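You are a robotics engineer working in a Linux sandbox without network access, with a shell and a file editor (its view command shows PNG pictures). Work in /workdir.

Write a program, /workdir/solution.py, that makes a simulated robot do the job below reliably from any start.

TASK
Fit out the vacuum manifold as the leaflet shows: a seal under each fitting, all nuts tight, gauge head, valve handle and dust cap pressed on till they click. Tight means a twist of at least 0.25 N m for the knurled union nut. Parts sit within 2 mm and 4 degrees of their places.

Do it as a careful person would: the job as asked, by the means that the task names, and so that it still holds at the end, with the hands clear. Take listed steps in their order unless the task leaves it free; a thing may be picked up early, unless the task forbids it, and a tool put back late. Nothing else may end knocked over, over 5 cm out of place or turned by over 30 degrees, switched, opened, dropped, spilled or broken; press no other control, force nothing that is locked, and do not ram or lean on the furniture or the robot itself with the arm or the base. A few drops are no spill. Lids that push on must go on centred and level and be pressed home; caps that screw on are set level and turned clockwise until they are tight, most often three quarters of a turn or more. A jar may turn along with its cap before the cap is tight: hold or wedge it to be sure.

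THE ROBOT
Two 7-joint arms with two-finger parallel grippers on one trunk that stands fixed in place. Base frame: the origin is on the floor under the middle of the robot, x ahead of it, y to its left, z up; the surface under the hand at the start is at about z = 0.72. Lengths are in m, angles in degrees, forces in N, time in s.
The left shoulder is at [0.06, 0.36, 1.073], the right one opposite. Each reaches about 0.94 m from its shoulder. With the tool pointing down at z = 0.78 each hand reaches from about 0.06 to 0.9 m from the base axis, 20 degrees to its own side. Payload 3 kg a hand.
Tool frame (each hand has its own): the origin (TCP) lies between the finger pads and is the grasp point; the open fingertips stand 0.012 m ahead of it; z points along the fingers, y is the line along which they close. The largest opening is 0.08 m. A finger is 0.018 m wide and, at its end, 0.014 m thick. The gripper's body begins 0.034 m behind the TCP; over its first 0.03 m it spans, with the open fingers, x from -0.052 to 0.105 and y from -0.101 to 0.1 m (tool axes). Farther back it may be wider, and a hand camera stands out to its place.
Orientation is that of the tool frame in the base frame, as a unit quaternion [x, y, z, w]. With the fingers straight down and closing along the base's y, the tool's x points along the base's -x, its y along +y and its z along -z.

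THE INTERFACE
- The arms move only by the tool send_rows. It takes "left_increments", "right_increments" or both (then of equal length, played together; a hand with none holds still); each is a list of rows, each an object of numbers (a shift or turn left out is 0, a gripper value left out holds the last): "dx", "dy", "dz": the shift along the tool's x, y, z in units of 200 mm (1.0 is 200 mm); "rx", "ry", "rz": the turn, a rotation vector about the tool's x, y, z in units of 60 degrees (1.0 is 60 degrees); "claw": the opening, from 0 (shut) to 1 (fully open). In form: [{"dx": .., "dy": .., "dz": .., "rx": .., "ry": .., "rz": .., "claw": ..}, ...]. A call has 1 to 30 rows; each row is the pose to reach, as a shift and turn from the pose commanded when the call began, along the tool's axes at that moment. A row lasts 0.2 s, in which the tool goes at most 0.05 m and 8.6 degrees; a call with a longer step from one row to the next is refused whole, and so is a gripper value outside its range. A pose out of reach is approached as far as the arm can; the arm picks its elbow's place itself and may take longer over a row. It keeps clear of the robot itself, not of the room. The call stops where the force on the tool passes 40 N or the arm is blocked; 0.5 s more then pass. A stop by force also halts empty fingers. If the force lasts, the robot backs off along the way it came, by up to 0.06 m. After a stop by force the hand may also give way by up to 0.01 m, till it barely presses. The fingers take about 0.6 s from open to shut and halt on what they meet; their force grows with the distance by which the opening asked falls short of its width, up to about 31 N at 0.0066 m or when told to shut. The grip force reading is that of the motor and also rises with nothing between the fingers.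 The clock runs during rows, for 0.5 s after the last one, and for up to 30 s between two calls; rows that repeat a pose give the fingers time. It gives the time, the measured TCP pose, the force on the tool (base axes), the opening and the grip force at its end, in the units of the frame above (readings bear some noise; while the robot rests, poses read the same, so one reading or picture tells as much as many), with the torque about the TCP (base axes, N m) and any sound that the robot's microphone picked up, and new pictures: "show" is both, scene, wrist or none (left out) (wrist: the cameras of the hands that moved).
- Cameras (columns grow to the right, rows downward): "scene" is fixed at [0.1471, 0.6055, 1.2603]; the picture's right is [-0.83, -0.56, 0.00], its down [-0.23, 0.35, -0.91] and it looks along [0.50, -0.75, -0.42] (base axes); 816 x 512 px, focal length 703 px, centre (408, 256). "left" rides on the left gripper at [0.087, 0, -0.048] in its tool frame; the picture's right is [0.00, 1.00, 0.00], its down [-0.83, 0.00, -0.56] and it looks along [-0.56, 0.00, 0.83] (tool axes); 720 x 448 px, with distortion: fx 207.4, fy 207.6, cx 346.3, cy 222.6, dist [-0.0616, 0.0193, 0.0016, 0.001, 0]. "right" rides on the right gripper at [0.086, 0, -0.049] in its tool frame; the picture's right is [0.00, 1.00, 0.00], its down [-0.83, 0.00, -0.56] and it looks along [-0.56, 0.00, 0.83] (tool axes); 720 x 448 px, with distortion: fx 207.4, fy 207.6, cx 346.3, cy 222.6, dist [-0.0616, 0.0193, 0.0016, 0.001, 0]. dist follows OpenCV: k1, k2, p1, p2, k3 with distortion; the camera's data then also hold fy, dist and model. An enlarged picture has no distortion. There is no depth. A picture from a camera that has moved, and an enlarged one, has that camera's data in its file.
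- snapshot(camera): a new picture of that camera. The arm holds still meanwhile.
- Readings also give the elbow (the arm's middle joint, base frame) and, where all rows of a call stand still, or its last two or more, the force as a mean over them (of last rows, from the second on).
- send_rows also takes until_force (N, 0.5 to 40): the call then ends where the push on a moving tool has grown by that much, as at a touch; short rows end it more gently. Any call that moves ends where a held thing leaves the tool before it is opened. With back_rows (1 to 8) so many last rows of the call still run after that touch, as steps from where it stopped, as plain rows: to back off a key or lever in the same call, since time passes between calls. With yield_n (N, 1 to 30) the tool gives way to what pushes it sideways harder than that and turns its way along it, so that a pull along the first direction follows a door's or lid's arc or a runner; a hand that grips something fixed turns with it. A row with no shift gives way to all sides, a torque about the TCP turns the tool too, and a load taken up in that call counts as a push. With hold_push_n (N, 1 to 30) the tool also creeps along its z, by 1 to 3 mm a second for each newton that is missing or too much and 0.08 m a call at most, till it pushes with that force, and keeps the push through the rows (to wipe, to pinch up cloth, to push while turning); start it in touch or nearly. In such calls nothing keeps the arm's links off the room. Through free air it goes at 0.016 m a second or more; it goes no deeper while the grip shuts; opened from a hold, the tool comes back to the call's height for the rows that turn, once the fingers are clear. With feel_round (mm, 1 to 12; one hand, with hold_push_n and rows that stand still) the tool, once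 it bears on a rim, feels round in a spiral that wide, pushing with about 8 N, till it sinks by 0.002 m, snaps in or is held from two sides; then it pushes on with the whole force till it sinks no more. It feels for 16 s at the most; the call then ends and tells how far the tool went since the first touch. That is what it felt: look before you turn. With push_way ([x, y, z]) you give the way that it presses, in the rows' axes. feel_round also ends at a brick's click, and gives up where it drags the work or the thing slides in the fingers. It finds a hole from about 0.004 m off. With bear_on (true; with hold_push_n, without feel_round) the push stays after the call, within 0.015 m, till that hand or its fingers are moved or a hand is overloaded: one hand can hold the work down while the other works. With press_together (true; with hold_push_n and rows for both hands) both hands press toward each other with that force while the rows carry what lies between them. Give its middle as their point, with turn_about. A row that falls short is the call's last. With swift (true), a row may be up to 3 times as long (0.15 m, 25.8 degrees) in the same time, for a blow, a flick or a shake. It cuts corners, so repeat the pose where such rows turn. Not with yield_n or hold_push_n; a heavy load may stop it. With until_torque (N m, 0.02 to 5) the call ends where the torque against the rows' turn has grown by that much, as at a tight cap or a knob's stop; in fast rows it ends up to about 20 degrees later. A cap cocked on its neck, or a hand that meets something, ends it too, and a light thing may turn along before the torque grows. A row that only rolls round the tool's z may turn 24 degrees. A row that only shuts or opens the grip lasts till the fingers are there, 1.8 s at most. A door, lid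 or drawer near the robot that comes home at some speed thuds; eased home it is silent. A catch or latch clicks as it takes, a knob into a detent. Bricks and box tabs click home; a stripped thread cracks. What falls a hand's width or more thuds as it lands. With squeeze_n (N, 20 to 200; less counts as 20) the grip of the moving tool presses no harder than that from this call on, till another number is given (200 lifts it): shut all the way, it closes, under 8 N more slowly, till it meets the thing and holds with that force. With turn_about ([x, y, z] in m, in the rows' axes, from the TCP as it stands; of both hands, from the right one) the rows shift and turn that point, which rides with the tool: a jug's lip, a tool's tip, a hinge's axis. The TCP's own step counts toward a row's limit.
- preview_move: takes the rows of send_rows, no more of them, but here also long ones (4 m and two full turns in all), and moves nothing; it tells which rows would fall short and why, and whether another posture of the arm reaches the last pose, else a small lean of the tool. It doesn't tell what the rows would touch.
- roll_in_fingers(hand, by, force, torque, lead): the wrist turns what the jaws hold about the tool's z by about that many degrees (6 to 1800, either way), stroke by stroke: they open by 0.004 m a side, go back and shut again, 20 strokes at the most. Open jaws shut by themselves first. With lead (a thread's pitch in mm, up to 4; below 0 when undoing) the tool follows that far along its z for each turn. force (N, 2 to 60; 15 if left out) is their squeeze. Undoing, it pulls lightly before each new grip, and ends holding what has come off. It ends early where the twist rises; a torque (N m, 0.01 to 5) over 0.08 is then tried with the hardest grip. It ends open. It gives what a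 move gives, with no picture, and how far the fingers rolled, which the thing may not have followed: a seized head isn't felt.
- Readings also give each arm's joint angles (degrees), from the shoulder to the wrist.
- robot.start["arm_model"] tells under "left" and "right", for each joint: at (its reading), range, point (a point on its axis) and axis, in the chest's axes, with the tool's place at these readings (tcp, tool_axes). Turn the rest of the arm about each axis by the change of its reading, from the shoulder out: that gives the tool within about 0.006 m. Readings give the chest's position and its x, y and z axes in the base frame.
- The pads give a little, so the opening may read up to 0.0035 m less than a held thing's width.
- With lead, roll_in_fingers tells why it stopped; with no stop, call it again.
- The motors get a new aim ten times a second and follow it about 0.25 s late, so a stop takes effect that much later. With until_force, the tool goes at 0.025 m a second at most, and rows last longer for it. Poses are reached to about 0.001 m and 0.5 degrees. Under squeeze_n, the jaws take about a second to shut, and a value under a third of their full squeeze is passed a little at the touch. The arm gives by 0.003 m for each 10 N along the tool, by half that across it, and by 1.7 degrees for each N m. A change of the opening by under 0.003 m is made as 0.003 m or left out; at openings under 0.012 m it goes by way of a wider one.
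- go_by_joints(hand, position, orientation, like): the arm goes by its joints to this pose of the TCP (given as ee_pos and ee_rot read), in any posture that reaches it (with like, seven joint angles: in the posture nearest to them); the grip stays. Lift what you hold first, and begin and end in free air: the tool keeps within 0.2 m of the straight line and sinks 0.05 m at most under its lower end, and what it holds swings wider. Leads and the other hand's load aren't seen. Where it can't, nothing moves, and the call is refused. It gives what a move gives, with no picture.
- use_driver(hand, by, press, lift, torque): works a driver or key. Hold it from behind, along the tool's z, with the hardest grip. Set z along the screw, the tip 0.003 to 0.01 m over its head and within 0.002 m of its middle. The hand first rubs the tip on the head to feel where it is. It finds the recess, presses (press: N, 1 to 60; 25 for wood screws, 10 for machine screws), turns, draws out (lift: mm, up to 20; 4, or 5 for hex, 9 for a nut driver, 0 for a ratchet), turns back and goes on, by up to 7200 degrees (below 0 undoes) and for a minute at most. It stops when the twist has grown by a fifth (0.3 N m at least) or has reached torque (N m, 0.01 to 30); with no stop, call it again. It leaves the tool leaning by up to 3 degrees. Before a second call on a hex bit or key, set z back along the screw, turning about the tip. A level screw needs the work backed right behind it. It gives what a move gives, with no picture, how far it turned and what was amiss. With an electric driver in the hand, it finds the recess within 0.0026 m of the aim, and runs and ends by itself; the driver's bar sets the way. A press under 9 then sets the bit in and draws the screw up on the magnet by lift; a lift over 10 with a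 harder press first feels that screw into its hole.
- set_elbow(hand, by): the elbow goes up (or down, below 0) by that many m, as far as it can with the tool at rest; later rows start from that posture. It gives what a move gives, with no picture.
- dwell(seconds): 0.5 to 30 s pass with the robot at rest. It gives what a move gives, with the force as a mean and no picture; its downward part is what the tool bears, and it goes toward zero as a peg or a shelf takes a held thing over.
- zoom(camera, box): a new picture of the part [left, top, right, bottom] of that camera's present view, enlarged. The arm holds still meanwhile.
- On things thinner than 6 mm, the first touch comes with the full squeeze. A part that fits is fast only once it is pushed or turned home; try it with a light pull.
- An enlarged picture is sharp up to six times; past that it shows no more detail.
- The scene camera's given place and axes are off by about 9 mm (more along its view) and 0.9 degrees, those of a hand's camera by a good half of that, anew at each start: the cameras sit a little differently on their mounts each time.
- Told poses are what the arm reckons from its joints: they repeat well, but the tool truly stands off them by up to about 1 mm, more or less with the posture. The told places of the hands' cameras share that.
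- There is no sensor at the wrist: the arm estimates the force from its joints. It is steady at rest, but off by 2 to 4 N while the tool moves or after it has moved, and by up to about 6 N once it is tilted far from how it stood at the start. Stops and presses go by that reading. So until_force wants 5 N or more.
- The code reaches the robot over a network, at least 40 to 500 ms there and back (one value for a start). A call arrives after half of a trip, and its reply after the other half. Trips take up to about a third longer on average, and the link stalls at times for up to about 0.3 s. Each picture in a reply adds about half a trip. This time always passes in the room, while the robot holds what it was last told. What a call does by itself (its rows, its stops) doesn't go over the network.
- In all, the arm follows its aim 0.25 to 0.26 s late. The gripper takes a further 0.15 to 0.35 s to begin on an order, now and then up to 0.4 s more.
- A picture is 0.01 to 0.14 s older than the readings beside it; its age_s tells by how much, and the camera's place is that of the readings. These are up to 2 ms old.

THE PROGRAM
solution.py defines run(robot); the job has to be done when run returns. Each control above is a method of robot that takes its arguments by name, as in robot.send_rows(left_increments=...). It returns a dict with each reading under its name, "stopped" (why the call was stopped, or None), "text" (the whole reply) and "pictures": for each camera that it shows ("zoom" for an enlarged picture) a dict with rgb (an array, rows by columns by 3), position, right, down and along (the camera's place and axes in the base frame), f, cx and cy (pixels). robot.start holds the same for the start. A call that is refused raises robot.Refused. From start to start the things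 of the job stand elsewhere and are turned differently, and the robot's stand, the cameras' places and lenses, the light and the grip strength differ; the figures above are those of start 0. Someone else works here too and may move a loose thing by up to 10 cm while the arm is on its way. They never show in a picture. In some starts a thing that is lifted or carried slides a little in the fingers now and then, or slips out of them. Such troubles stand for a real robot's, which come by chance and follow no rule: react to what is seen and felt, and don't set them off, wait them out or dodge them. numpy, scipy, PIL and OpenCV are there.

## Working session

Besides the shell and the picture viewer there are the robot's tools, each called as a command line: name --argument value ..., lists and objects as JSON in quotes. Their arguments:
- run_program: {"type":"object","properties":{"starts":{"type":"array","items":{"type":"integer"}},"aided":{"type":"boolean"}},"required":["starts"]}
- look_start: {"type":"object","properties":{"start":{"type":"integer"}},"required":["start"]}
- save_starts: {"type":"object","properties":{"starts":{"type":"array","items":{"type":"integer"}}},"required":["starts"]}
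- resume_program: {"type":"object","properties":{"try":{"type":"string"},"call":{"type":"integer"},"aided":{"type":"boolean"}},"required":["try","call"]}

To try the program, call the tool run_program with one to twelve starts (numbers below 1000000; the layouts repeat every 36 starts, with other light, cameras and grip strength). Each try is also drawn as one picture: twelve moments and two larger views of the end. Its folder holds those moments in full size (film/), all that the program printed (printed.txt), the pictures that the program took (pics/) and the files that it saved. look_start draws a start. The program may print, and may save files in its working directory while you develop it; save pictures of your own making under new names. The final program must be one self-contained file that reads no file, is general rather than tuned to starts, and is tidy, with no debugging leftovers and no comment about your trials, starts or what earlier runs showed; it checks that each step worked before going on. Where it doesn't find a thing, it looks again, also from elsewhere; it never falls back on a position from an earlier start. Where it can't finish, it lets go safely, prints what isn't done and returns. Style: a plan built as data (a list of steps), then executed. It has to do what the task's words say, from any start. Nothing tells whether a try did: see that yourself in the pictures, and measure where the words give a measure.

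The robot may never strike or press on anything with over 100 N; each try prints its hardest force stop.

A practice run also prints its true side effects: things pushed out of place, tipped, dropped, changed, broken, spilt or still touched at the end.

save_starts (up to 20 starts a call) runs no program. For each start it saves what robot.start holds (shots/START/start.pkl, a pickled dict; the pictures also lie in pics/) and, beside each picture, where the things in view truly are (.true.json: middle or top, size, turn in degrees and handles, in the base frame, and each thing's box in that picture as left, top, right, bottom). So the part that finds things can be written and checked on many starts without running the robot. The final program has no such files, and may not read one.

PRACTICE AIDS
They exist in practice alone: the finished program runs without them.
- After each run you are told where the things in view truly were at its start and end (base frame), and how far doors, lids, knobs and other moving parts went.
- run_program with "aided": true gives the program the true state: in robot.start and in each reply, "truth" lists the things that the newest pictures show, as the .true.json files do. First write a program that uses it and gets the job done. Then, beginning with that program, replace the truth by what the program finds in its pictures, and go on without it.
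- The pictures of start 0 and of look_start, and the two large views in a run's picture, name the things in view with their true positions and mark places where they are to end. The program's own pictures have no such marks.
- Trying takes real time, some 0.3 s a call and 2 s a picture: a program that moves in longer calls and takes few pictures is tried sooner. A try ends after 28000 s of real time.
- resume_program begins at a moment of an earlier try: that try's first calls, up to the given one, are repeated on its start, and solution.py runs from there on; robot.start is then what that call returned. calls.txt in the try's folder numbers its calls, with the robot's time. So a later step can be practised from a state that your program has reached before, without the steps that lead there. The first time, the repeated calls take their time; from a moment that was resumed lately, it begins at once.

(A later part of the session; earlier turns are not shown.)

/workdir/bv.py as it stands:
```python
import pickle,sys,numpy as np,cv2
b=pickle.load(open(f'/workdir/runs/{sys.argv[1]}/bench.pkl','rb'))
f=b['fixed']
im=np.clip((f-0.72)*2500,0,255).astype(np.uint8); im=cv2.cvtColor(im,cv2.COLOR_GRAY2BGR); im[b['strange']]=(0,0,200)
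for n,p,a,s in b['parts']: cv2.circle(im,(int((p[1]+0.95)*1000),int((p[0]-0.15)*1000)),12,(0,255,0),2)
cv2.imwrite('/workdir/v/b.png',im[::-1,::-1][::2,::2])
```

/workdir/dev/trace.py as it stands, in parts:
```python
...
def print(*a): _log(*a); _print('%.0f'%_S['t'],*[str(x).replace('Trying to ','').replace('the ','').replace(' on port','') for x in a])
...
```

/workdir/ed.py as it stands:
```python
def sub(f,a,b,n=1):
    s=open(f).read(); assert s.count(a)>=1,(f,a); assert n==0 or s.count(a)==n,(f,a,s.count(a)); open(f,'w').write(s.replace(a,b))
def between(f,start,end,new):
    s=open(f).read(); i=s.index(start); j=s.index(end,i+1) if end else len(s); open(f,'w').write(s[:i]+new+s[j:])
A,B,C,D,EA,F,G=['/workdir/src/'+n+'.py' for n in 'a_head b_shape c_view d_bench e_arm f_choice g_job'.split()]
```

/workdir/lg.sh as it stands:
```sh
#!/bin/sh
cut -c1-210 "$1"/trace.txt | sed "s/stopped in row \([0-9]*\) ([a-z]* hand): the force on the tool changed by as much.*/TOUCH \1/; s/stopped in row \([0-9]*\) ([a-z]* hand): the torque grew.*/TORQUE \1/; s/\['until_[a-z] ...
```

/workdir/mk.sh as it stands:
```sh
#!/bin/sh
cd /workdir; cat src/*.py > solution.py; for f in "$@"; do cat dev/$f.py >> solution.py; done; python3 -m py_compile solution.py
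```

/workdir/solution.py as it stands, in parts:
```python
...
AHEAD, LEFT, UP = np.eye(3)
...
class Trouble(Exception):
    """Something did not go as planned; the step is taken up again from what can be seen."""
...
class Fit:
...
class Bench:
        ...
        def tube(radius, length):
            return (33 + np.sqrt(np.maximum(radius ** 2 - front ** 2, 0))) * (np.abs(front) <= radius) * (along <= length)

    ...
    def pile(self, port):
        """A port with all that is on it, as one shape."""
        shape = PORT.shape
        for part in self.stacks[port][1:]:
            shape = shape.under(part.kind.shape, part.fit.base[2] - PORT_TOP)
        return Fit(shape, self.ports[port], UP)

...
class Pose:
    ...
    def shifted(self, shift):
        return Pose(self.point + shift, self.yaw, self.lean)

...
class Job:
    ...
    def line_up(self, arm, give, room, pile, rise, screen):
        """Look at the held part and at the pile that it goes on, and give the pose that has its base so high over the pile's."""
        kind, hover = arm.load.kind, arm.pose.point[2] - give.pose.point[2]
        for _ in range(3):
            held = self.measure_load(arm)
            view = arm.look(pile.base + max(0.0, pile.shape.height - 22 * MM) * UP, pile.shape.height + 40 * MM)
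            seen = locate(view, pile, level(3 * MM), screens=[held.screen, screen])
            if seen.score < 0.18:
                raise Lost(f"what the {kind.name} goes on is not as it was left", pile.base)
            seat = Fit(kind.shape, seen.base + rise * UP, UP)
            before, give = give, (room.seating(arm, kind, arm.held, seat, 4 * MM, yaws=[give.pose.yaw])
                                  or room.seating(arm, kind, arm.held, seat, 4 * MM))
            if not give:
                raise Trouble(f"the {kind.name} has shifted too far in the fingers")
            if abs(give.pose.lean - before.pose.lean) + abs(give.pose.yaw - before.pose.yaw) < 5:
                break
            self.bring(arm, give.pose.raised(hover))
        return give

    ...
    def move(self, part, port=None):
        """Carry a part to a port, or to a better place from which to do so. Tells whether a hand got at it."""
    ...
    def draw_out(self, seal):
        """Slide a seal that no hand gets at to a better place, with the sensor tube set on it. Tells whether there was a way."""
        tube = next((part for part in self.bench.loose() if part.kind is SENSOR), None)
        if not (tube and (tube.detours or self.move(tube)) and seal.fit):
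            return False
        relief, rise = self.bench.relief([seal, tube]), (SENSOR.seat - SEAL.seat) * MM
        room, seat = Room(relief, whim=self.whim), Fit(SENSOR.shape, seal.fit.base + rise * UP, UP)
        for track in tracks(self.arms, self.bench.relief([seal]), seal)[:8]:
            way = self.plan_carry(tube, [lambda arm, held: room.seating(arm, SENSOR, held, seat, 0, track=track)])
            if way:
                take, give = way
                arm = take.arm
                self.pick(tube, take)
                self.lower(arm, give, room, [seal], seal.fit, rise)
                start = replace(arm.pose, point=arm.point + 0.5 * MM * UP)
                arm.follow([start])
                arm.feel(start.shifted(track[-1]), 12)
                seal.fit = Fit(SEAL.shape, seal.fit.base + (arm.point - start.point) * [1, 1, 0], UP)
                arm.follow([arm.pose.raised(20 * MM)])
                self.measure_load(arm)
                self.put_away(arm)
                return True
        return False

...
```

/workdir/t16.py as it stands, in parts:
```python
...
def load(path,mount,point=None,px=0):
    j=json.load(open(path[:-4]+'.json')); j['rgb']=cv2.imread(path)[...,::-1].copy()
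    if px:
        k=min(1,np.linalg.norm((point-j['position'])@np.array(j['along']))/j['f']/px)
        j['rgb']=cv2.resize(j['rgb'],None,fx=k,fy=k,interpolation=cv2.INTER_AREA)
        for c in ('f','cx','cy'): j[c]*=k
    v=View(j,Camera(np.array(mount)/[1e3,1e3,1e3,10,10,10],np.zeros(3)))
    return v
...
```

```bash
cd /workdir && cat > e1.py <<'EOF'
from ed import *
sub(G,'''        if not (tube and (tube.detours or self.move(tube)) and seal.fit):
            return False
''','''        if not tube or not seal.fit:
            return False
        if not tube.detours or tube.fit.axis[2] < 0.9:
            return self.move(tube)
''')
sub(G,'''        """Slide a seal that no hand gets at to a better place, with the sensor tube set on it. Tells whether there was a way."""''',
'''        """Stand the sensor tube on a free spot; then, with the tube set on it, slide a seal to where a hand gets at it."""''')
sub(G,'''        kind, hover = arm.load.kind, arm.pose.point[2] - give.pose.point[2]
''','''        kind, hover = arm.load.kind, arm.pose.point[2] - give.pose.point[2]
        seat = Fit(kind.shape, pile.base + rise * UP, UP)
''')
sub(G,'''            seat = Fit(kind.shape, seen.base + rise * UP, UP)
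''','')
sub(G,'''                raise Trouble(f"the {kind.name} has shifted too far in the fingers")
''','''                raise Trouble(f"the {kind.name} has shifted too far in the fingers")
            give.pose = give.pose.shifted(seen.base - pile.base)
''')
EOF
python3 e1.py && ./mk.sh trace && grep -n "def line_up" -A 22 solution.py; for r in 33 102; do ./lg.sh runs/027_start$r | grep -v 'preview:\|recheck\|set_elbow\|joints\|wound' | grep -B4 'shifted too far\|otherwise' | cut -c1-200; done
```

```text
1483:    def line_up(self, arm, give, room, pile, rise, screen):
1484-        """Look at the held part and at the pile that it goes on, and give the pose that has its base so high over the pile's."""
1485-        kind, hover = arm.load.kind, arm.pose.point[2] - give.pose.point[2]
1486-        seat = Fit(kind.shape, pile.base + rise * UP, UP)
1487-        for _ in range(3):
1488-            held = self.measure_load(arm)
1489-            view = arm.look(pile.base + max(0.0, pile.shape.height - 22 * MM) * UP, pile.shape.height + 40 * MM)
1490-            seen = locate(view, pile, level(3 * MM), screens=[held.screen, screen])
1491-            if seen.score < 0.18:
1492-                raise Lost(f"what the {kind.name} goes on is not as it was left", pile.base)
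1493-            before, give = give, (room.seating(arm, kind, arm.held, seat, 4 * MM, yaws=[give.pose.yaw])
1494-                                  or room.seating(arm, kind, arm.held, seat, 4 * MM))
1495-            if not give:
1496-                raise Trouble(f"the {kind.name} has shifted too far in the fingers")
1497-            give.pose = give.pose.shifted(seen.base - pile.base)
1498-            if abs(give.pose.lean - before.pose.lean) + abs(give.pose.yaw - before.pose.yaw) < 5:
1499-                break
1500-            self.bring(arm, give.pose.raised(hover))
1501-        return give
1502-
1503-    def lower(self, arm, give, room, under, pile, rise):
1504-        """Lower the held part onto a pile of parts, till its base is so high over the pile's."""
1505-        shape, screen = arm.held.shape, self.bench.relief(under, strange=0).screen
 166.9 inspect #24 ['0.62', '0.62'] (([808.9, -104.6, 720. ]), 0) err [-0.1 -0.6 0. ] tilt 0
 170.9 send r n1 z 734.3 yaw 10 e [-0.2 0.2 -0.7] f [-1.5 -1.9 1.5] tz 0.09 w 28.7 
 176.2 load #25 0.37 sh 0.89 moved [1.3 0.1 -2.6] turn -1.9 err [-2.4 -1.2 1.4] tilt 3
 176.2 pile #26 0.56 sh 0.92 [0.2 0.3 0. ] None
 176.2 Trying to set the seal on port VENT: the seal has shifted too far in the fingers.
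--
 410.6 send r n1 z 750.3 yaw -20 e [0. 0. 0.] f [-0.1 -2.1 -0.7] tz -0.30 w 29.0 
 411.7 STEP set the vent valve on port VENT call 217
 417.6 carry vent valve [450. -390. 720.] ax [0. 0. 1.] r y0 l0 c0.1 > r y0 l-0 c0.0 held [0. 0. 2.] call 222
 421.7 inspect #57 ['0.66', '0.67'] (([456.1, -393.2, 720. ]), 0) err [0.1 -0.2 0. ] tilt 0
 421.7 Trying to set the vent valve on port VENT: the vent valve lies otherwise than it seemed.
 304.1 send r n1 z 750.7 yaw -20 e [0. 0. -0.1] f [-0.6 4.2 2.3] tz 0.22 w 29.0 
 305.0 STEP set the sensor tube on port GAUGE call 178
 321.3 carry sensor tube [485. 135. 720.] ax [0. 0. 1.] r y10 l0 c0.1 > r y0 l-0 c0.0 held [0. 0. 3.] call 185
 327.3 inspect #47 ['0.57', '0.61'] (([494. , 129.3, 720. ]), 0) err [-0. -0.7 0. ] tilt 0
 327.3 Trying to set the sensor tube on port GAUGE: the sensor tube lies otherwise than it seemed.
--
1102.2 send r n1 z 887.3 yaw 0 e [-0.6 -0.1 -1.2] f [-0.8 0.3 0.8] tz 0.06 w 49.6 
1102.2 STEP set the dust cap on port PUMP call 687
1117.4 carry dust cap [625. 130. 720.] ax [0. 0. 1.] r y10 l0 c0.0 > r y0 l-0 c0.0 held [0. 0. 4.] call 693
1123.9 inspect #105 ['0.55', '0.28', '0.73'] (([629.1, 129.4, 719.3]), 0) err [0.2 -0.6 -0.7] tilt 0
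1123.9 Trying to set the dust cap on port PUMP: the dust cap lies otherwise than it seemed.
```

run_program --starts '[49,51,52,54,56,58,61,67,116,40,45,55]' --aided true

```text
start 49: the program ran to its end; ended at 912 s after 611 calls; force stops 0; side effects: none; picture: runs/028_start49/film.png
truly, at the start (base frame, m): centring seal middle [0.637, -0.19, 0.726], turned -129.0 degrees; sensor tube middle [0.392, 0.055, 0.747], turned -112.0 degrees; centring seal middle [0.664, 0.062, 0.726], turned -157.0 degrees; brass vent valve middle [0.561, -0.446, 0.744], turned 112.0 degrees; centring seal middle [0.726, 0.086, 0.726], turned 94.0 degrees; copper hose barb middle [0.512, 0.016, 0.747], turned -11.0 degrees; centring seal middle [0.562, 0.134, 0.726], turned 160.0 degrees; blue blanking stub middle [0.673, -0.369, 0.737], turned 40.0 degrees; knurled union nut middle [0.5, -0.057, 0.731], turned 176.0 degrees; knurled union nut middle [0.604, -0.261, 0.731], turned 26.0 degrees; knurled union nut middle [0.652, -0.586, 0.731], turned -146.0 degrees; knurled union nut middle [0.829, -0.41, 0.731], turned -99.0 degrees; green gauge head middle [0.629, -0.489, 0.742], turned -93.0 degrees; black valve handle middle [0.584, -0.032, 0.727], turned 51.0 degrees; red dust cap middle [0.454, 0.17, 0.73], turned -64.0 degrees; manifold leaflet middle [0.931, -0.049, 0.853], turned -86.0 degrees
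truly, at the end (base frame, m): centring seal middle [0.725, -0.267, 0.798], turned -129.0 degrees; sensor tube middle [0.726, -0.033, 0.827], turned -10.0 degrees; centring seal middle [0.725, -0.189, 0.798], turned -118.0 degrees; brass vent valve middle [0.725, -0.111, 0.824], turned 101.0 degrees; centring seal middle [0.725, -0.111, 0.798], turned 40.0 degrees; copper hose barb middle [0.725, -0.188, 0.827], turned 85.0 degrees; centring seal middle [0.726, -0.033, 0.798], turned 79.0 degrees; blue blanking stub middle [0.726, -0.267, 0.817], turned 30.0 degrees; knurled union nut middle [0.725, -0.033, 0.799], turned -24.0 degrees; knurled union nut middle [0.725, -0.111, 0.799], turned -161.0 degrees; knurled union nut middle [0.725, -0.267, 0.799], turned 75.0 degrees; knurled union nut middle [0.725, -0.189, 0.799], turned 20.0 degrees; green gauge head middle [0.726, -0.033, 0.862], turned -93.0 degrees; black valve handle middle [0.725, -0.111, 0.844], turned 90.0 degrees; red dust cap middle [0.725, -0.188, 0.848], turned -83.0 degrees; black grooved roller middle [0.605, 0.47, 0.74], turned -90.0 degrees
912 The manifold is fitted out.

start 51: the program ran to its end; ended at 1054 s after 685 calls; force stops 0; side effects: none; picture: runs/028_start51/film.png
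truly, at the start (base frame, m): centring seal middle [0.76, 0.115, 0.726], turned -76.0 degrees; sensor tube middle [0.788, -0.096, 0.747], turned 175.0 degrees; centring seal middle [0.588, -0.009, 0.726], turned -169.0 degrees; brass vent valve middle [0.574, -0.355, 0.744], turned 73.0 degrees; centring seal middle [0.664, 0.211, 0.726], turned 133.0 degrees; copper hose barb middle [0.445, 0.104, 0.747], turned -7.0 degrees; centring seal middle [0.555, 0.119, 0.726], turned 126.0 degrees; blue blanking stub middle [0.562, -0.434, 0.737], turned 92.0 degrees; knurled union nut middle [0.581, -0.212, 0.731], turned -78.0 degrees; knurled union nut middle [0.605, -0.534, 0.731], turned -174.0 degrees; knurled union nut middle [0.641, -0.359, 0.731], turned 40.0 degrees; knurled union nut middle [0.451, -0.286, 0.731], turned 116.0 degrees; green gauge head middle [0.655, -0.108, 0.742], turned 126.0 degrees; black valve handle middle [0.627, 0.048, 0.727], turned 113.0 degrees; red dust cap middle [0.524, -0.084, 0.73], turned 162.0 degrees; black grooved roller middle [0.605, 0.302, 0.74], turned -90.0 degrees
truly, at the end (base frame, m): centring seal middle [0.726, -0.188, 0.798], turned 61.0 degrees; sensor tube middle [0.726, -0.032, 0.827], turned 156.0 degrees; centring seal middle [0.726, -0.267, 0.798], turned -170.0 degrees; brass vent valve middle [0.725, -0.111, 0.824], turned 20.0 degrees; centring seal middle [0.726, -0.033, 0.798], turned -41.0 degrees; copper hose barb middle [0.726, -0.189, 0.827], turned 129.0 degrees; centring seal middle [0.725, -0.111, 0.798], turned 75.0 degrees; blue blanking stub middle [0.726, -0.267, 0.817], turned 92.0 degrees; knurled union nut middle [0.725, -0.033, 0.799], turned 40.0 degrees; knurled union nut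 middle [0.725, -0.267, 0.799], turned 29.0 degrees; knurled union nut middle [0.725, -0.189, 0.799], turned 162.0 degrees; knurled union nut middle [0.725, -0.111, 0.799], turned -109.0 degrees; green gauge head middle [0.726, -0.032, 0.862], turned 126.0 degrees; black valve handle middle [0.725, -0.111, 0.844], turned 152.0 degrees; red dust cap middle [0.726, -0.189, 0.848], turned 162.0 degrees; black grooved roller middle [0.605, 0.47, 0.74], turned -90.0 degrees
467 set union nut VENT: union nut is not where it was.
1054 The manifold is fitted out.

start 52: the program ran to its end; ended at 1887 s after 797 calls; force stops 0; side effects: none; picture: runs/028_start52/film.png
truly, at the start (base frame, m): centring seal middle [0.643, 0.18, 0.726], turned -61.0 degrees; sensor tube middle [0.537, -0.094, 0.747], turned 92.0 degrees; centring seal middle [0.601, -0.156, 0.726], turned 12.0 degrees; brass vent valve middle [0.743, -0.124, 0.744], turned 105.0 degrees; centring seal middle [0.339, 0.086, 0.726], turned 128.0 degrees; copper hose barb middle [0.657, 0.123, 0.747], turned 74.0 degrees; centring seal middle [0.649, -0.368, 0.726], turned -131.0 degrees; blue blanking stub middle [0.614, -0.554, 0.737], turned 93.0 degrees; knurled union nut middle [0.382, -0.3, 0.731], turned 87.0 degrees; knurled union nut middle [0.858, -0.391, 0.731], turned -111.0 degrees; knurled union nut middle [0.549, -0.282, 0.731], turned 102.0 degrees; knurled union nut middle [0.531, -0.373, 0.731], turned -89.0 degrees; green gauge head middle [0.75, -0.383, 0.742], turned -5.0 degrees; black valve handle middle [0.544, 0.024, 0.727], turned 119.0 degrees; red dust cap middle [0.563, 0.246, 0.73], turned 51.0 degrees; black grooved roller middle [0.555, 0.302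, 0.74], turned -90.0 degrees
truly, at the end (base frame, m): centring seal middle [0.675, -0.033, 0.798], turned -132.0 degrees; sensor tube middle [0.537, -0.094, 0.747], turned 92.0 degrees; centring seal middle [0.675, -0.111, 0.798], turned -20.0 degrees; brass vent valve middle [0.743, -0.124, 0.744], turned 105.0 degrees; centring seal middle [0.339, 0.086, 0.726], turned 128.0 degrees; copper hose barb middle [0.657, 0.123, 0.747], turned 74.0 degrees; centring seal middle [0.675, -0.189, 0.798], turned -161.0 degrees; blue blanking stub middle [0.614, -0.554, 0.737], turned 93.0 degrees; knurled union nut middle [0.382, -0.3, 0.731], turned 87.0 degrees; knurled union nut middle [0.858, -0.391, 0.731], turned -111.0 degrees; knurled union nut middle [0.549, -0.282, 0.731], turned 102.0 degrees; knurled union nut middle [0.531, -0.373, 0.731], turned -89.0 degrees; green gauge head middle [0.75, -0.383, 0.742], turned -5.0 degrees; black valve handle middle [0.544, 0.024, 0.727], turned 119.0 degrees; red dust cap middle [0.563, 0.246, 0.73], turned 51.0 degrees; black grooved roller middle [0.555, 0.47, 0.74], turned -90.0 degrees
165 set seal VENT: seal is not where it was.
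248 set seal VENT: seal is not where it was.
389 set seal VENT: seal is not where it was.
767 set seal SPARE: seal is not where it was.
850 set seal SPARE: seal is not where it was.
991 set seal SPARE: seal is not where it was.
1102 set seal SPARE: no seal is to be seen.
1170 set seal SPARE: seal is not where it was.
1253 set seal SPARE: seal is not where it was.
1398 set seal SPARE: seal is not where it was.
1513 set seal SPARE: no seal is to be seen.
1582 set seal SPARE: seal is not where it was.
1612 set seal SPARE: seal is not where it was.
1756 set seal SPARE: seal is not where it was.
1872 set seal SPARE: no seal is to be seen.
1887 Not done: set seal SPARE; set sensor tube GAUGE; set vent valve VENT; set hose barb PUMP; set blanking stub SPARE; set union nut GAUGE; tighten union nut GAUGE; set union nut VENT; tighten union nut VENT; set union nut PUMP; tighten union nut PUMP; set union nut SPARE; tighten union nut SPARE; set gauge head GAUGE; press home gauge head GAUGE; set valve handle VENT; press home valve handle VENT; set dust cap PUMP; press home dust cap PUMP.

start 54: the program ran to its end; ended at 1083 s after 660 calls; force stops 0; side effects: none; picture: runs/028_start54/film.png
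truly, at the start (base frame, m): centring seal middle [0.756, 0.016, 0.726], turned -170.0 degrees; sensor tube middle [0.585, 0.135, 0.747], turned -154.0 degrees; centring seal middle [0.597, -0.139, 0.726], turned 173.0 degrees; brass vent valve middle [0.552, -0.024, 0.744], turned 75.0 degrees; centring seal middle [0.391, 0.176, 0.726], turned 138.0 degrees; copper hose barb middle [0.536, 0.065, 0.747], turned 110.0 degrees; centring seal middle [0.749, -0.087, 0.726], turned -114.0 degrees; blue blanking stub middle [0.464, -0.28, 0.737], turned 53.0 degrees; knurled union nut middle [0.543, -0.398, 0.731], turned 138.0 degrees; knurled union nut middle [0.457, -0.168, 0.731], turned -96.0 degrees; knurled union nut middle [0.45, -0.434, 0.731], turned -109.0 degrees; knurled union nut middle [0.658, -0.458, 0.731], turned 79.0 degrees; green gauge head middle [0.568, -0.234, 0.742], turned -2.0 degrees; black valve handle middle [0.697, 0.108, 0.727], turned 28.0 degrees; red dust cap middle [0.621, 0.183, 0.73], turned -13.0 degrees; black grooved roller middle [0.555, 0.302, 0.74], turned -90.0 degrees
truly, at the end (base frame, m): centring seal middle [0.675, -0.111, 0.798], turned -180.0 degrees; sensor tube middle [0.676, -0.033, 0.827], turned 44.0 degrees; centring seal middle [0.676, -0.267, 0.798], turned -180.0 degrees; brass vent valve middle [0.676, -0.111, 0.824], turned 65.0 degrees; copper hose barb middle [0.675, -0.189, 0.827], turned -95.0 degrees; centring seal middle [0.675, -0.189, 0.798], turned 172.0 degrees; blue blanking stub middle [0.676, -0.267, 0.817], turned 55.0 degrees; knurled union nut middle [0.675, -0.111, 0.799], turned -61.0 degrees; knurled union nut middle [0.675, -0.033, 0.799], turned 41.0 degrees; knurled union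 nut middle [0.675, -0.189, 0.799], turned 16.0 degrees; knurled union nut middle [0.675, -0.267, 0.799], turned -75.0 degrees; green gauge head middle [0.676, -0.033, 0.862], turned -2.0 degrees; black valve handle middle [0.676, -0.111, 0.844], turned 28.0 degrees; red dust cap middle [0.675, -0.189, 0.849], turned -73.0 degrees; black grooved roller middle [0.555, 0.47, 0.74], turned -90.0 degrees; black grooved roller middle [0.555, 0.414, 0.74], turned -90.0 degrees
126 set seal GAUGE: seal is not where it was.
549 set union nut VENT: union nut has shifted too far in fingers.
1083 The manifold is fitted out.

start 56: the program ran to its end; ended at 1086 s after 668 calls; force stops 1, the hardest at 40 N; side effects: none; picture: runs/028_start56/film.png
truly, at the start (base frame, m): centring seal middle [0.549, -0.085, 0.726], turned -109.0 degrees; sensor tube middle [0.463, -0.197, 0.747], turned 72.0 degrees; centring seal middle [0.441, 0.08, 0.726], turned 68.0 degrees; brass vent valve middle [0.578, -0.212, 0.744], turned -34.0 degrees; centring seal middle [0.618, 0.049, 0.726], turned -61.0 degrees; copper hose barb middle [0.703, 0.174, 0.747], turned -122.0 degrees; centring seal middle [0.482, -0.057, 0.726], turned 124.0 degrees; blue blanking stub middle [0.405, -0.237, 0.737], turned -5.0 degrees; knurled union nut middle [0.643, -0.197, 0.731], turned 9.0 degrees; knurled union nut middle [0.67, -0.435, 0.731], turned 73.0 degrees; knurled union nut middle [0.483, -0.474, 0.731], turned -32.0 degrees; knurled union nut middle [0.842, -0.424, 0.731], turned 112.0 degrees; green gauge head middle [0.615, -0.13, 0.742], turned -68.0 degrees; black valve handle middle [0.789, -0.163, 0.727], turned -56.0 degrees; red dust cap middle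 [0.753, 0.15, 0.73], turned 88.0 degrees
truly, at the end (base frame, m): centring seal middle [0.725, -0.267, 0.798], turned -108.0 degrees; sensor tube middle [0.725, -0.034, 0.827], turned -24.0 degrees; centring seal middle [0.725, -0.033, 0.798], turned -12.0 degrees; brass vent valve middle [0.725, -0.112, 0.824], turned -50.0 degrees; centring seal middle [0.725, -0.111, 0.798], turned -69.0 degrees; copper hose barb middle [0.725, -0.189, 0.827], turned -66.0 degrees; centring seal middle [0.725, -0.189, 0.798], turned 21.0 degrees; blue blanking stub middle [0.725, -0.267, 0.817], turned -6.0 degrees; knurled union nut middle [0.725, -0.033, 0.799], turned 160.0 degrees; knurled union nut middle [0.725, -0.189, 0.799], turned -147.0 degrees; knurled union nut middle [0.725, -0.267, 0.799], turned 167.0 degrees; knurled union nut middle [0.725, -0.111, 0.799], turned -119.0 degrees; green gauge head middle [0.725, -0.034, 0.862], turned -68.0 degrees; black valve handle middle [0.725, -0.112, 0.844], turned -5.0 degrees; red dust cap middle [0.725, -0.189, 0.848], turned 78.0 degrees; black grooved roller middle [0.605, 0.47, 0.74], turned -90.0 degrees
1086 The manifold is fitted out.

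start 58: the program ran to its end; ended at 1254 s after 668 calls; force stops 0; side effects: none; picture: runs/028_start58/film.png
truly, at the start (base frame, m): centring seal middle [0.802, 0.169, 0.726], turned 83.0 degrees; sensor tube middle [0.473, -0.248, 0.747], turned -63.0 degrees; centring seal middle [0.614, -0.291, 0.727], turned 47.0 degrees; brass vent valve middle [0.768, -0.424, 0.744], turned -76.0 degrees; centring seal middle [0.465, -0.049, 0.726], turned 121.0 degrees; copper hose barb middle [0.683, 0.133, 0.747], turned -34.0 degrees; centring seal middle [0.443, -0.336, 0.726], turned 155.0 degrees; blue blanking stub middle [0.539, -0.209, 0.737], turned 58.0 degrees; knurled union nut middle [0.536, 0.059, 0.731], turned -36.0 degrees; knurled union nut middle [0.544, -0.279, 0.731], turned 126.0 degrees; knurled union nut middle [0.451, -0.131, 0.731], turned -23.0 degrees; knurled union nut middle [0.55, -0.404, 0.731], turned 165.0 degrees; green gauge head middle [0.696, -0.391, 0.742], turned 180.0 degrees; black valve handle middle [0.552, -0.119, 0.727], turned -117.0 degrees; red dust cap middle [0.715, 0.069, 0.73], turned 6.0 degrees; manifold leaflet middle [0.902, -0.158, 0.853], turned -85.0 degrees
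truly, at the end (base frame, m): centring seal middle [0.675, -0.033, 0.798], turned 10.0 degrees; sensor tube middle [0.676, -0.033, 0.827], turned -86.0 degrees; centring seal middle [0.676, -0.189, 0.798], turned -6.0 degrees; brass vent valve middle [0.676, -0.111, 0.824], turned -85.0 degrees; centring seal middle [0.675, -0.111, 0.798], turned 117.0 degrees; copper hose barb middle [0.676, -0.189, 0.827], turned -134.0 degrees; centring seal middle [0.676, -0.267, 0.798], turned 144.0 degrees; blue blanking stub middle [0.676, -0.267, 0.817], turned 57.0 degrees; knurled union nut middle [0.675, -0.033, 0.799], turned 94.0 degrees; knurled union nut middle [0.675, -0.189, 0.799], turned -118.0 degrees; knurled union nut middle [0.675, -0.111, 0.799], turned 172.0 degrees; knurled union nut middle [0.675, -0.267, 0.799], turned -121.0 degrees; green gauge head middle [0.676, -0.033, 0.862], turned -160.0 degrees; black valve handle middle [0.676, -0.111, 0.844], turned -77.0 degrees; red dust cap middle [0.676, -0.189, 0.848], turned -14.0 degrees; black grooved roller middle [0.555, 0.47, 0.74], turned -90.0 degrees
205 set seal PUMP: seal is not where it was.
480 set hose barb PUMP: hose barb is not where it was.
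1253 The manifold is fitted out.

start 61: the program ran to its end; ended at 1077 s after 652 calls; force stops 0; side effects: none; picture: runs/028_start61/film.png
truly, at the start (base frame, m): centring seal middle [0.551, -0.155, 0.726], turned -44.0 degrees; sensor tube middle [0.539, -0.05, 0.747], turned -135.0 degrees; centring seal middle [0.689, 0.102, 0.726], turned 107.0 degrees; brass vent valve middle [0.562, -0.257, 0.744], turned -78.0 degrees; centring seal middle [0.808, 0.169, 0.726], turned -75.0 degrees; copper hose barb middle [0.697, 0.191, 0.747], turned 81.0 degrees; centring seal middle [0.809, 0.232, 0.726], turned 30.0 degrees; blue blanking stub middle [0.516, -0.416, 0.737], turned 2.0 degrees; knurled union nut middle [0.399, -0.223, 0.731], turned 51.0 degrees; knurled union nut middle [0.484, 0.055, 0.731], turned 169.0 degrees; knurled union nut middle [0.517, -0.511, 0.731], turned 163.0 degrees; knurled union nut middle [0.691, -0.418, 0.731], turned 48.0 degrees; green gauge head middle [0.579, -0.323, 0.742], turned -21.0 degrees; black valve handle middle [0.628, 0.149, 0.727], turned 128.0 degrees; red dust cap middle [0.584, 0.04, 0.73], turned -58.0 degrees; black grooved roller middle [0.555, 0.302, 0.74], turned -90.0 degrees
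truly, at the end (base frame, m): centring seal middle [0.675, -0.266, 0.798], turned -73.0 degrees; sensor tube middle [0.675, -0.033, 0.827], turned -177.0 degrees; centring seal middle [0.675, -0.189, 0.798], turned 4.0 degrees; brass vent valve middle [0.676, -0.11, 0.824], turned -77.0 degrees; centring seal middle [0.675, -0.11, 0.798], turned -74.0 degrees; copper hose barb middle [0.676, -0.189, 0.827], turned 162.0 degrees; centring seal middle [0.675, -0.033, 0.798], turned 8.0 degrees; blue blanking stub middle [0.675, -0.266, 0.817], turned 2.0 degrees; knurled union nut middle [0.675, -0.111, 0.799], turned -151.0 degrees; knurled union nut middle [0.675, -0.033, 0.799], turned -33.0 degrees; knurled union nut middle [0.675, -0.267, 0.799], turned 2.0 degrees; knurled union nut middle [0.675, -0.189, 0.799], turned -152.0 degrees; green gauge head middle [0.675, -0.033, 0.862], turned -21.0 degrees; black valve handle middle [0.676, -0.11, 0.844], turned 88.0 degrees; red dust cap middle [0.676, -0.189, 0.848], turned -58.0 degrees; black grooved roller middle [0.555, 0.47, 0.74], turned -90.0 degrees
276 set vent valve VENT: vent valve is not where it was.
935 set gauge head GAUGE: gauge head sits askew GAUGE.
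1076 The manifold is fitted out.

start 67: the program ran to its end; ended at 3215 s after 1258 calls; force stops 0; side effects: none; picture: runs/028_start67/film.png
truly, at the start (base frame, m): centring seal middle [0.684, 0.078, 0.726], turned 92.0 degrees; sensor tube middle [0.508, -0.203, 0.747], turned -53.0 degrees; centring seal middle [0.834, 0.123, 0.726], turned -70.0 degrees; brass vent valve middle [0.658, -0.354, 0.744], turned -49.0 degrees; centring seal middle [0.869, -0.115, 0.726], turned -107.0 degrees; copper hose barb middle [0.772, 0.135, 0.747], turned -2.0 degrees; centring seal middle [0.549, 0.14, 0.726], turned -112.0 degrees; blue blanking stub middle [0.584, -0.32, 0.737], turned 80.0 degrees; knurled union nut middle [0.652, 0.004, 0.731], turned 25.0 degrees; knurled union nut middle [0.623, -0.082, 0.731], turned 102.0 degrees; knurled union nut middle [0.639, -0.206, 0.731], turned 88.0 degrees; knurled union nut middle [0.663, -0.547, 0.731], turned -25.0 degrees; green gauge head middle [0.852, -0.249, 0.742], turned 85.0 degrees; black valve handle middle [0.811, 0.053, 0.727], turned 39.0 degrees; red dust cap middle [0.859, 0.207, 0.73], turned 1.0 degrees; black grooved roller middle [0.655, 0.302, 0.74], turned -90.0 degrees
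truly, at the end (base frame, m): centring seal middle [0.775, -0.11, 0.798], turned 102.0 degrees; sensor tube middle [0.774, -0.037, 0.828], turned -55.0 degrees; centring seal middle [0.776, -0.267, 0.798], turned -144.0 degrees; brass vent valve middle [0.775, -0.11, 0.824], turned -50.0 degrees; centring seal middle [0.775, -0.188, 0.798], turned 113.0 degrees; copper hose barb middle [0.775, -0.189, 0.827], turned -29.0 degrees; centring seal middle [0.775, -0.033, 0.798], turned -121.0 degrees; blue blanking stub middle [0.776, -0.267, 0.817], turned 81.0 degrees; knurled union nut middle [0.635, 0.02, 0.731], turned 24.0 degrees; knurled union nut middle [0.623, -0.082, 0.731], turned 102.0 degrees; knurled union nut middle [0.639, -0.206, 0.731], turned 88.0 degrees; knurled union nut middle [0.663, -0.547, 0.731], turned -25.0 degrees; green gauge head middle [0.526, -0.11, 0.742], turned 95.0 degrees; black valve handle middle [0.811, 0.053, 0.727], turned 39.0 degrees; red dust cap middle [0.859, 0.207, 0.73], turned 1.0 degrees; black grooved roller middle [0.655, 0.47, 0.74], turned -90.0 degrees
224 set seal VENT: seal is not where it was.
354 set seal VENT: seal is not where it was.
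532 set seal PUMP: sensor tube lies otherwise than it seemed.
865 set seal SPARE: seal is not where it was.
891 set seal SPARE: seal is not where it was.
994 set seal SPARE: no seal is to be seen.
1107 set seal SPARE: seal is not where it was.
1174 set seal SPARE: seal is not where it was.
1441 set hose barb PUMP: hose barb slipped out of right hand.
1543 set union nut GAUGE: what union nut goes on is not as it was left.
1558 set union nut GAUGE: sensor tube is not GAUGE.
1560 set sensor tube GAUGE: seal is not GAUGE.
1685 set seal GAUGE: no seal is to be seen.
1823 set seal GAUGE: no seal is to be seen.
1955 set seal GAUGE: no seal is to be seen.
2093 set seal GAUGE: no seal is to be seen.
2227 set seal GAUGE: no seal is to be seen.
2644 set seal GAUGE: no seal is to be seen.
2779 set seal GAUGE: no seal is to be seen.
2912 set seal GAUGE: no seal is to be seen.
3046 set seal GAUGE: no seal is to be seen.
3177 set seal GAUGE: no seal is to be seen.
3214 Not done: set seal GAUGE; set sensor tube GAUGE; set union nut GAUGE; tighten union nut GAUGE; set union nut VENT; tighten union nut VENT; set union nut PUMP; tighten union nut PUMP; set union nut SPARE; tighten union nut SPARE; set gauge head GAUGE; press home gauge head GAUGE; set valve handle VENT; press home valve handle VENT; set dust cap PUMP; press home dust cap PUMP.

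start 116: the program ran to its end; ended at 1531 s after 836 calls; force stops 0; side effects: none; picture: runs/028_start116/film.png
truly, at the start (base frame, m): centring seal middle [0.828, 0.235, 0.726], turned 107.0 degrees; sensor tube middle [0.677, -0.18, 0.747], turned -7.0 degrees; centring seal middle [0.6, -0.292, 0.726], turned 77.0 degrees; brass vent valve middle [0.744, -0.528, 0.744], turned 55.0 degrees; centring seal middle [0.896, -0.11, 0.726], turned 169.0 degrees; copper hose barb middle [0.7, 0.185, 0.747], turned 1.0 degrees; centring seal middle [0.735, -0.217, 0.726], turned 98.0 degrees; blue blanking stub middle [0.512, -0.396, 0.737], turned 85.0 degrees; knurled union nut middle [0.728, -0.049, 0.731], turned -81.0 degrees; knurled union nut middle [0.766, -0.405, 0.731], turned -7.0 degrees; knurled union nut middle [0.689, -0.405, 0.731], turned 169.0 degrees; knurled union nut middle [0.839, -0.444, 0.731], turned -16.0 degrees; green gauge head middle [0.695, -0.289, 0.742], turned 103.0 degrees; black valve handle middle [0.645, 0.035, 0.727], turned -48.0 degrees; red dust cap middle [0.692, 0.241, 0.73], turned -45.0 degrees; black grooved roller middle [0.705, 0.302, 0.74], turned -90.0 degrees
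truly, at the end (base frame, m): centring seal middle [0.825, -0.032, 0.798], turned -143.0 degrees; sensor tube middle [0.825, -0.032, 0.827], turned 11.0 degrees; centring seal middle [0.826, -0.189, 0.798], turned -101.0 degrees; brass vent valve middle [0.825, -0.11, 0.824], turned 61.0 degrees; copper hose barb middle [0.826, -0.189, 0.827], turned -78.0 degrees; centring seal middle [0.825, -0.111, 0.798], turned 95.0 degrees; blue blanking stub middle [0.825, -0.267, 0.817], turned 86.0 degrees; knurled union nut middle [0.825, -0.033, 0.799], turned 94.0 degrees; knurled union nut middle [0.825, -0.189, 0.799], turned 137.0 degrees; knurled union nut middle [0.825, -0.111, 0.799], turned 4.0 degrees; knurled union nut middle [0.825, -0.267, 0.799], turned -174.0 degrees; green gauge head middle [0.825, -0.032, 0.862], turned 122.0 degrees; black valve handle middle [0.825, -0.11, 0.844], turned -27.0 degrees; red dust cap middle [0.826, -0.189, 0.848], turned 78.0 degrees
1531 The manifold is fitted out.

start 40: the program ran to its end; ended at 1141 s after 644 calls; force stops 0; side effects: none; picture: runs/028_start40/film.png
truly, at the start (base frame, m): centring seal middle [0.584, 0.034, 0.726], turned -148.0 degrees; sensor tube middle [0.657, 0.049, 0.747], turned 68.0 degrees; centring seal middle [0.619, -0.175, 0.726], turned -131.0 degrees; brass vent valve middle [0.524, -0.255, 0.744], turned 7.0 degrees; centring seal middle [0.68, -0.097, 0.726], turned 168.0 degrees; copper hose barb middle [0.729, 0.211, 0.747], turned -149.0 degrees; centring seal middle [0.756, 0.107, 0.726], turned -55.0 degrees; blue blanking stub middle [0.782, -0.392, 0.737], turned -148.0 degrees; knurled union nut middle [0.651, -0.018, 0.731], turned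 19.0 degrees; knurled union nut middle [0.669, -0.407, 0.731], turned 178.0 degrees; knurled union nut middle [0.538, -0.052, 0.731], turned 2.0 degrees; knurled union nut middle [0.485, -0.43, 0.731], turned -143.0 degrees; green gauge head middle [0.877, -0.437, 0.742], turned 164.0 degrees; black valve handle middle [0.683, -0.247, 0.727], turned -75.0 degrees; red dust cap middle [0.576, 0.095, 0.73], turned 24.0 degrees
truly, at the end (base frame, m): centring seal middle [0.775, -0.111, 0.798], turned 154.0 degrees; sensor tube middle [0.774, -0.033, 0.827], turned -4.0 degrees; centring seal middle [0.775, -0.267, 0.798], turned -130.0 degrees; brass vent valve middle [0.775, -0.111, 0.824], turned -70.0 degrees; centring seal middle [0.775, -0.188, 0.798], turned -127.0 degrees; copper hose barb middle [0.776, -0.188, 0.827], turned 36.0 degrees; centring seal middle [0.775, -0.033, 0.798], turned -80.0 degrees; blue blanking stub middle [0.776, -0.267, 0.817], turned 172.0 degrees; knurled union nut middle [0.775, -0.033, 0.799], turned 143.0 degrees; knurled union nut middle [0.775, -0.189, 0.799], turned -50.0 degrees; knurled union nut middle [0.775, -0.111, 0.799], turned 149.0 degrees; knurled union nut middle [0.775, -0.267, 0.799], turned 61.0 degrees; green gauge head middle [0.774, -0.033, 0.862], turned 164.0 degrees; black valve handle middle [0.775, -0.111, 0.844], turned -37.0 degrees; red dust cap middle [0.776, -0.188, 0.849], turned 14.0 degrees; black grooved roller middle [0.655, 0.47, 0.74], turned -90.0 degrees
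169 set seal VENT: seal is not where it was.
1140 The manifold is fitted out.

start 45: the program ran to its end; ended at 884 s after 620 calls; force stops 0; side effects: none; picture: runs/028_start45/film.png
truly, at the start (base frame, m): centring seal middle [0.581, 0.046, 0.726], turned -133.0 degrees; sensor tube middle [0.443, 0.005, 0.747], turned -87.0 degrees; centring seal middle [0.588, -0.243, 0.726], turned -1.0 degrees; brass vent valve middle [0.681, -0.468, 0.744], turned -78.0 degrees; centring seal middle [0.788, 0.229, 0.726], turned -33.0 degrees; copper hose barb middle [0.762, -0.059, 0.747], turned -86.0 degrees; centring seal middle [0.585, 0.153, 0.726], turned 0.0 degrees; blue blanking stub middle [0.532, -0.336, 0.737], turned 153.0 degrees; knurled union nut middle [0.442, -0.162, 0.731], turned -98.0 degrees; knurled union nut middle [0.597, -0.363, 0.731], turned 3.0 degrees; knurled union nut middle [0.562, -0.517, 0.731], turned 145.0 degrees; knurled union nut middle [0.466, -0.523, 0.731], turned 77.0 degrees; green gauge head middle [0.775, -0.285, 0.742], turned 176.0 degrees; black valve handle middle [0.747, 0.118, 0.727], turned -82.0 degrees; red dust cap middle [0.562, -0.006, 0.73], turned -179.0 degrees; black grooved roller middle [0.555, 0.302, 0.74], turned -90.0 degrees
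truly, at the end (base frame, m): centring seal middle [0.675, -0.189, 0.798], turned 152.0 degrees; sensor tube middle [0.674, -0.033, 0.827], turned -166.0 degrees; centring seal middle [0.676, -0.267, 0.798], turned 0.0 degrees; brass vent valve middle [0.675, -0.11, 0.824], turned -79.0 degrees; centring seal middle [0.675, -0.033, 0.798], turned -50.0 degrees; copper hose barb middle [0.675, -0.19, 0.827], turned 135.0 degrees; centring seal middle [0.675, -0.111, 0.798], turned -2.0 degrees; blue blanking stub middle [0.676, -0.267, 0.817], turned 153.0 degrees; knurled union nut middle [0.675, -0.033, 0.799], turned 30.0 degrees; knurled union nut middle [0.675, -0.111, 0.799], turned -164.0 degrees; knurled union nut middle [0.675, -0.189, 0.799], turned -95.0 degrees; knurled union nut middle [0.675, -0.267, 0.799], turned -87.0 degrees; green gauge head middle [0.674, -0.033, 0.862], turned 156.0 degrees; black valve handle middle [0.675, -0.11, 0.844], turned -122.0 degrees; red dust cap middle [0.675, -0.189, 0.849], turned -179.0 degrees; black grooved roller middle [0.555, 0.47, 0.74], turned -90.0 degrees
115 set seal GAUGE: seal is not where it was.
884 The manifold is fitted out.

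start 55: the program ran to its end; ended at 1001 s after 668 calls; force stops 0; side effects: none; picture: runs/028_start55/film.png
truly, at the start (base frame, m): centring seal middle [0.573, 0.058, 0.726], turned -26.0 degrees; sensor tube middle [0.75, 0.049, 0.747], turned -158.0 degrees; centring seal middle [0.572, -0.185, 0.726], turned -57.0 degrees; brass vent valve middle [0.631, -0.607, 0.744], turned 10.0 degrees; centring seal middle [0.534, -0.092, 0.726], turned 149.0 degrees; copper hose barb middle [0.632, 0.014, 0.747], turned -12.0 degrees; centring seal middle [0.505, -0.294, 0.726], turned -157.0 degrees; blue blanking stub middle [0.512, -0.426, 0.737], turned 127.0 degrees; knurled union nut middle [0.737, -0.473, 0.731], turned -75.0 degrees; knurled union nut middle [0.594, -0.286, 0.731], turned -47.0 degrees; knurled union nut middle [0.468, -0.137, 0.731], turned -107.0 degrees; knurled union nut middle [0.589, -0.485, 0.731], turned -154.0 degrees; green gauge head middle [0.571, -0.594, 0.742], turned 107.0 degrees; black valve handle middle [0.581, 0.126, 0.727], turned 94.0 degrees; red dust cap middle [0.8, -0.144, 0.73], turned 76.0 degrees; black grooved roller middle [0.605, 0.252, 0.74], turned -90.0 degrees
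truly, at the end (base frame, m): centring seal middle [0.725, -0.083, 0.798], turned -32.0 degrees; sensor tube middle [0.725, -0.082, 0.827], turned 52.0 degrees; centring seal middle [0.726, -0.239, 0.798], turned 137.0 degrees; brass vent valve middle [0.725, -0.162, 0.824], turned -8.0 degrees; centring seal middle [0.725, -0.161, 0.798], turned 142.0 degrees; copper hose barb middle [0.726, -0.239, 0.827], turned -90.0 degrees; centring seal middle [0.726, -0.317, 0.798], turned -157.0 degrees; blue blanking stub middle [0.726, -0.317, 0.817], turned 127.0 degrees; knurled union nut middle [0.725, -0.239, 0.799], turned 53.0 degrees; knurled union nut middle [0.725, -0.161, 0.799], turned 123.0 degrees; knurled union nut middle [0.725, -0.083, 0.799], turned 22.0 degrees; knurled union nut middle [0.725, -0.317, 0.799], turned 44.0 degrees; green gauge head middle [0.725, -0.082, 0.862], turned 107.0 degrees; black valve handle middle [0.725, -0.162, 0.844], turned 124.0 degrees; red dust cap middle [0.726, -0.239, 0.849], turned 47.0 degrees; black grooved roller middle [0.605, 0.42, 0.74], turned -90.0 degrees
109 clear way: dust cap is not where it was.
520 set union nut VENT: union nut slipped out of right hand.
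1001 The manifold is fitted out.
```

```bash
cd /workdir && ./lg.sh runs/028_start52 | grep -v 'preview:\|recheck\|set_elbow\|joints\|wound\|send\|STEP\|load \|pile \|confirm' | cut -c1-220 | head -30; python3 bv.py 028_start52; python3 - <<'EOF'
import pickle
for r in ('028_start52','028_start67'):
    B=pickle.load(open(f'/workdir/runs/{r}/bench.pkl','rb')); print([(n,(b[:2]*1e3).round(),round(s,2)) for n,b,a,s in B['parts'] if n=='seal' or s<0.45])
EOF
```

```text
 82.9 survey [675.9 -34. 796. 675.5 -268. 796. ] [([0.9, -0.1, 6.4, -2. , 0.6, -0. ]), ([-5.8, -0.3, 1.4, 3.1, -1. , 0.1])] missing cpu 23
 119.9 carry seal [643.2 178.3 720. ] ax [0. 0. 1.] l y70 l0 c0.4 > l y0 l-0 c0.0 held [0. 0. 9.] call 46
 124.8 inspect #19 ['0.70', '0.70'] (([642.1, 178.7, 720. ]), 0) err [-0.9 -1.3 0. ] tilt 0
 159.0 carry seal [338.6 84.8 720. ] ax [0. 0. 1.] r y10 l-10 c0.9 > r y0 l-10 c0.4 held [-3. 0. 9.] call 70
 165.3 inspect #24 ['0.00', '0.00'] None err [-0.4 -1.2 0. ] tilt 0
 165.3 Trying to set the seal on port VENT: the seal is not where it was.
 178.3 recognised ['plainly'] 
 185.4 recognised ['plainly'] 
 227.8 recognised ['plainly'] [('seal', ([338.3, 84.8, 720. ]), ([0., 0., 1.]), '0.75', 'err [-0.7 -1.2 0. ] tilt 0')]
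 227.8 searched; missing pic 35
 241.7 carry seal [338.3 84.8 720. ] ax [0. 0. 1.] r y10 l-10 c0.9 > r y0 l-10 c0.4 held [-3. 0. 9.] call 105
 247.9 inspect #37 ['0.00', '0.00'] None err [-0.7 -1.2 0. ] tilt 0
 247.9 Trying to set the seal on port VENT: the seal is not where it was.
 260.8 recognised ['plainly'] 
 267.8 recognised ['plainly'] 
 310.4 recognised ['plainly'] 
 360.2 recognised ['plainly'] 
 360.2 recognised ['upright', 'plainly', 'among_strangers'] 
 360.2 recognised [('seal', ([338.8, 84.6, 720. ]), ([0., 0., 1.]), '0.59', 'err [-0.2 -1.4 0. ] tilt 0')]
 360.2 searched; missing pic 57
 382.6 carry seal [338.8 84.6 720. ] ax [0. 0. 1.] r y0 l-10 c1.0 > r y0 l-10 c0.4 held [-3. 0. 9.] call 162
 388.9 inspect #59 ['0.00', '0.00'] None err [-0.2 -1.4 0. ] tilt 0
 388.9 Trying to set the seal on port VENT: the seal is not where it was.
 400.6 recognised ['plainly'] 
 407.7 recognised ['plainly'] 
 450.4 recognised ['plainly'] 
 503.5 recognised ['plainly'] 
 503.5 recognised ['upright', 'plainly', 'among_strangers'] 
 503.5 recognised [('seal', ([635.6, -180.3, 726. ]), ([0., 0., 1.]), '0.24', 'err [34.6 -24.3 6. ] tilt 0')]
 503.5 searched; missing pic 79
[('seal', array([339.,  85.]), 0.75), ('seal', array([643., 178.]), 0.5), ('seal', array([ 603., -157.]), 0.46), ('union nut', array([ 859., -394.]), 0.45), ('seal', array([ 649., -369.]), 0.46), ('union nut', array([ 531., -374.]), 0.42), ('sensor tube', array([538., -95.]), 0.43), ('vent valve', array([ 744., -125.]), 0.43), ('valve handle', array([543.,  23.]), 0.38)]
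[('seal', array([548., 139.]), 0.52), ('union nut', array([625., -82.]), 0.39), ('seal', array([834., 123.]), 0.45), ('union nut', array([653.,   3.]), 0.38), ('seal', array([685.,  79.]), 0.41), ('union nut', array([ 662., -549.]), 0.27), ('seal', array([ 870., -116.]), 0.36), ('union nut', array([ 638., -207.]), 0.23), ('sensor tube', array([ 511., -206.]), 0.27), ('vent valve', array([ 660., -355.]), 0.26), ('hose barb', array([771., 135.]), 0.35), ('blanking stub', array([ 586., -321.]), 0.28), ('gauge head', array([ 850., -250.]), 0.27), ('valve handle', array([812.,  53.]), 0.29), ('dust cap', array([857., 208.]), 0.38)]
```

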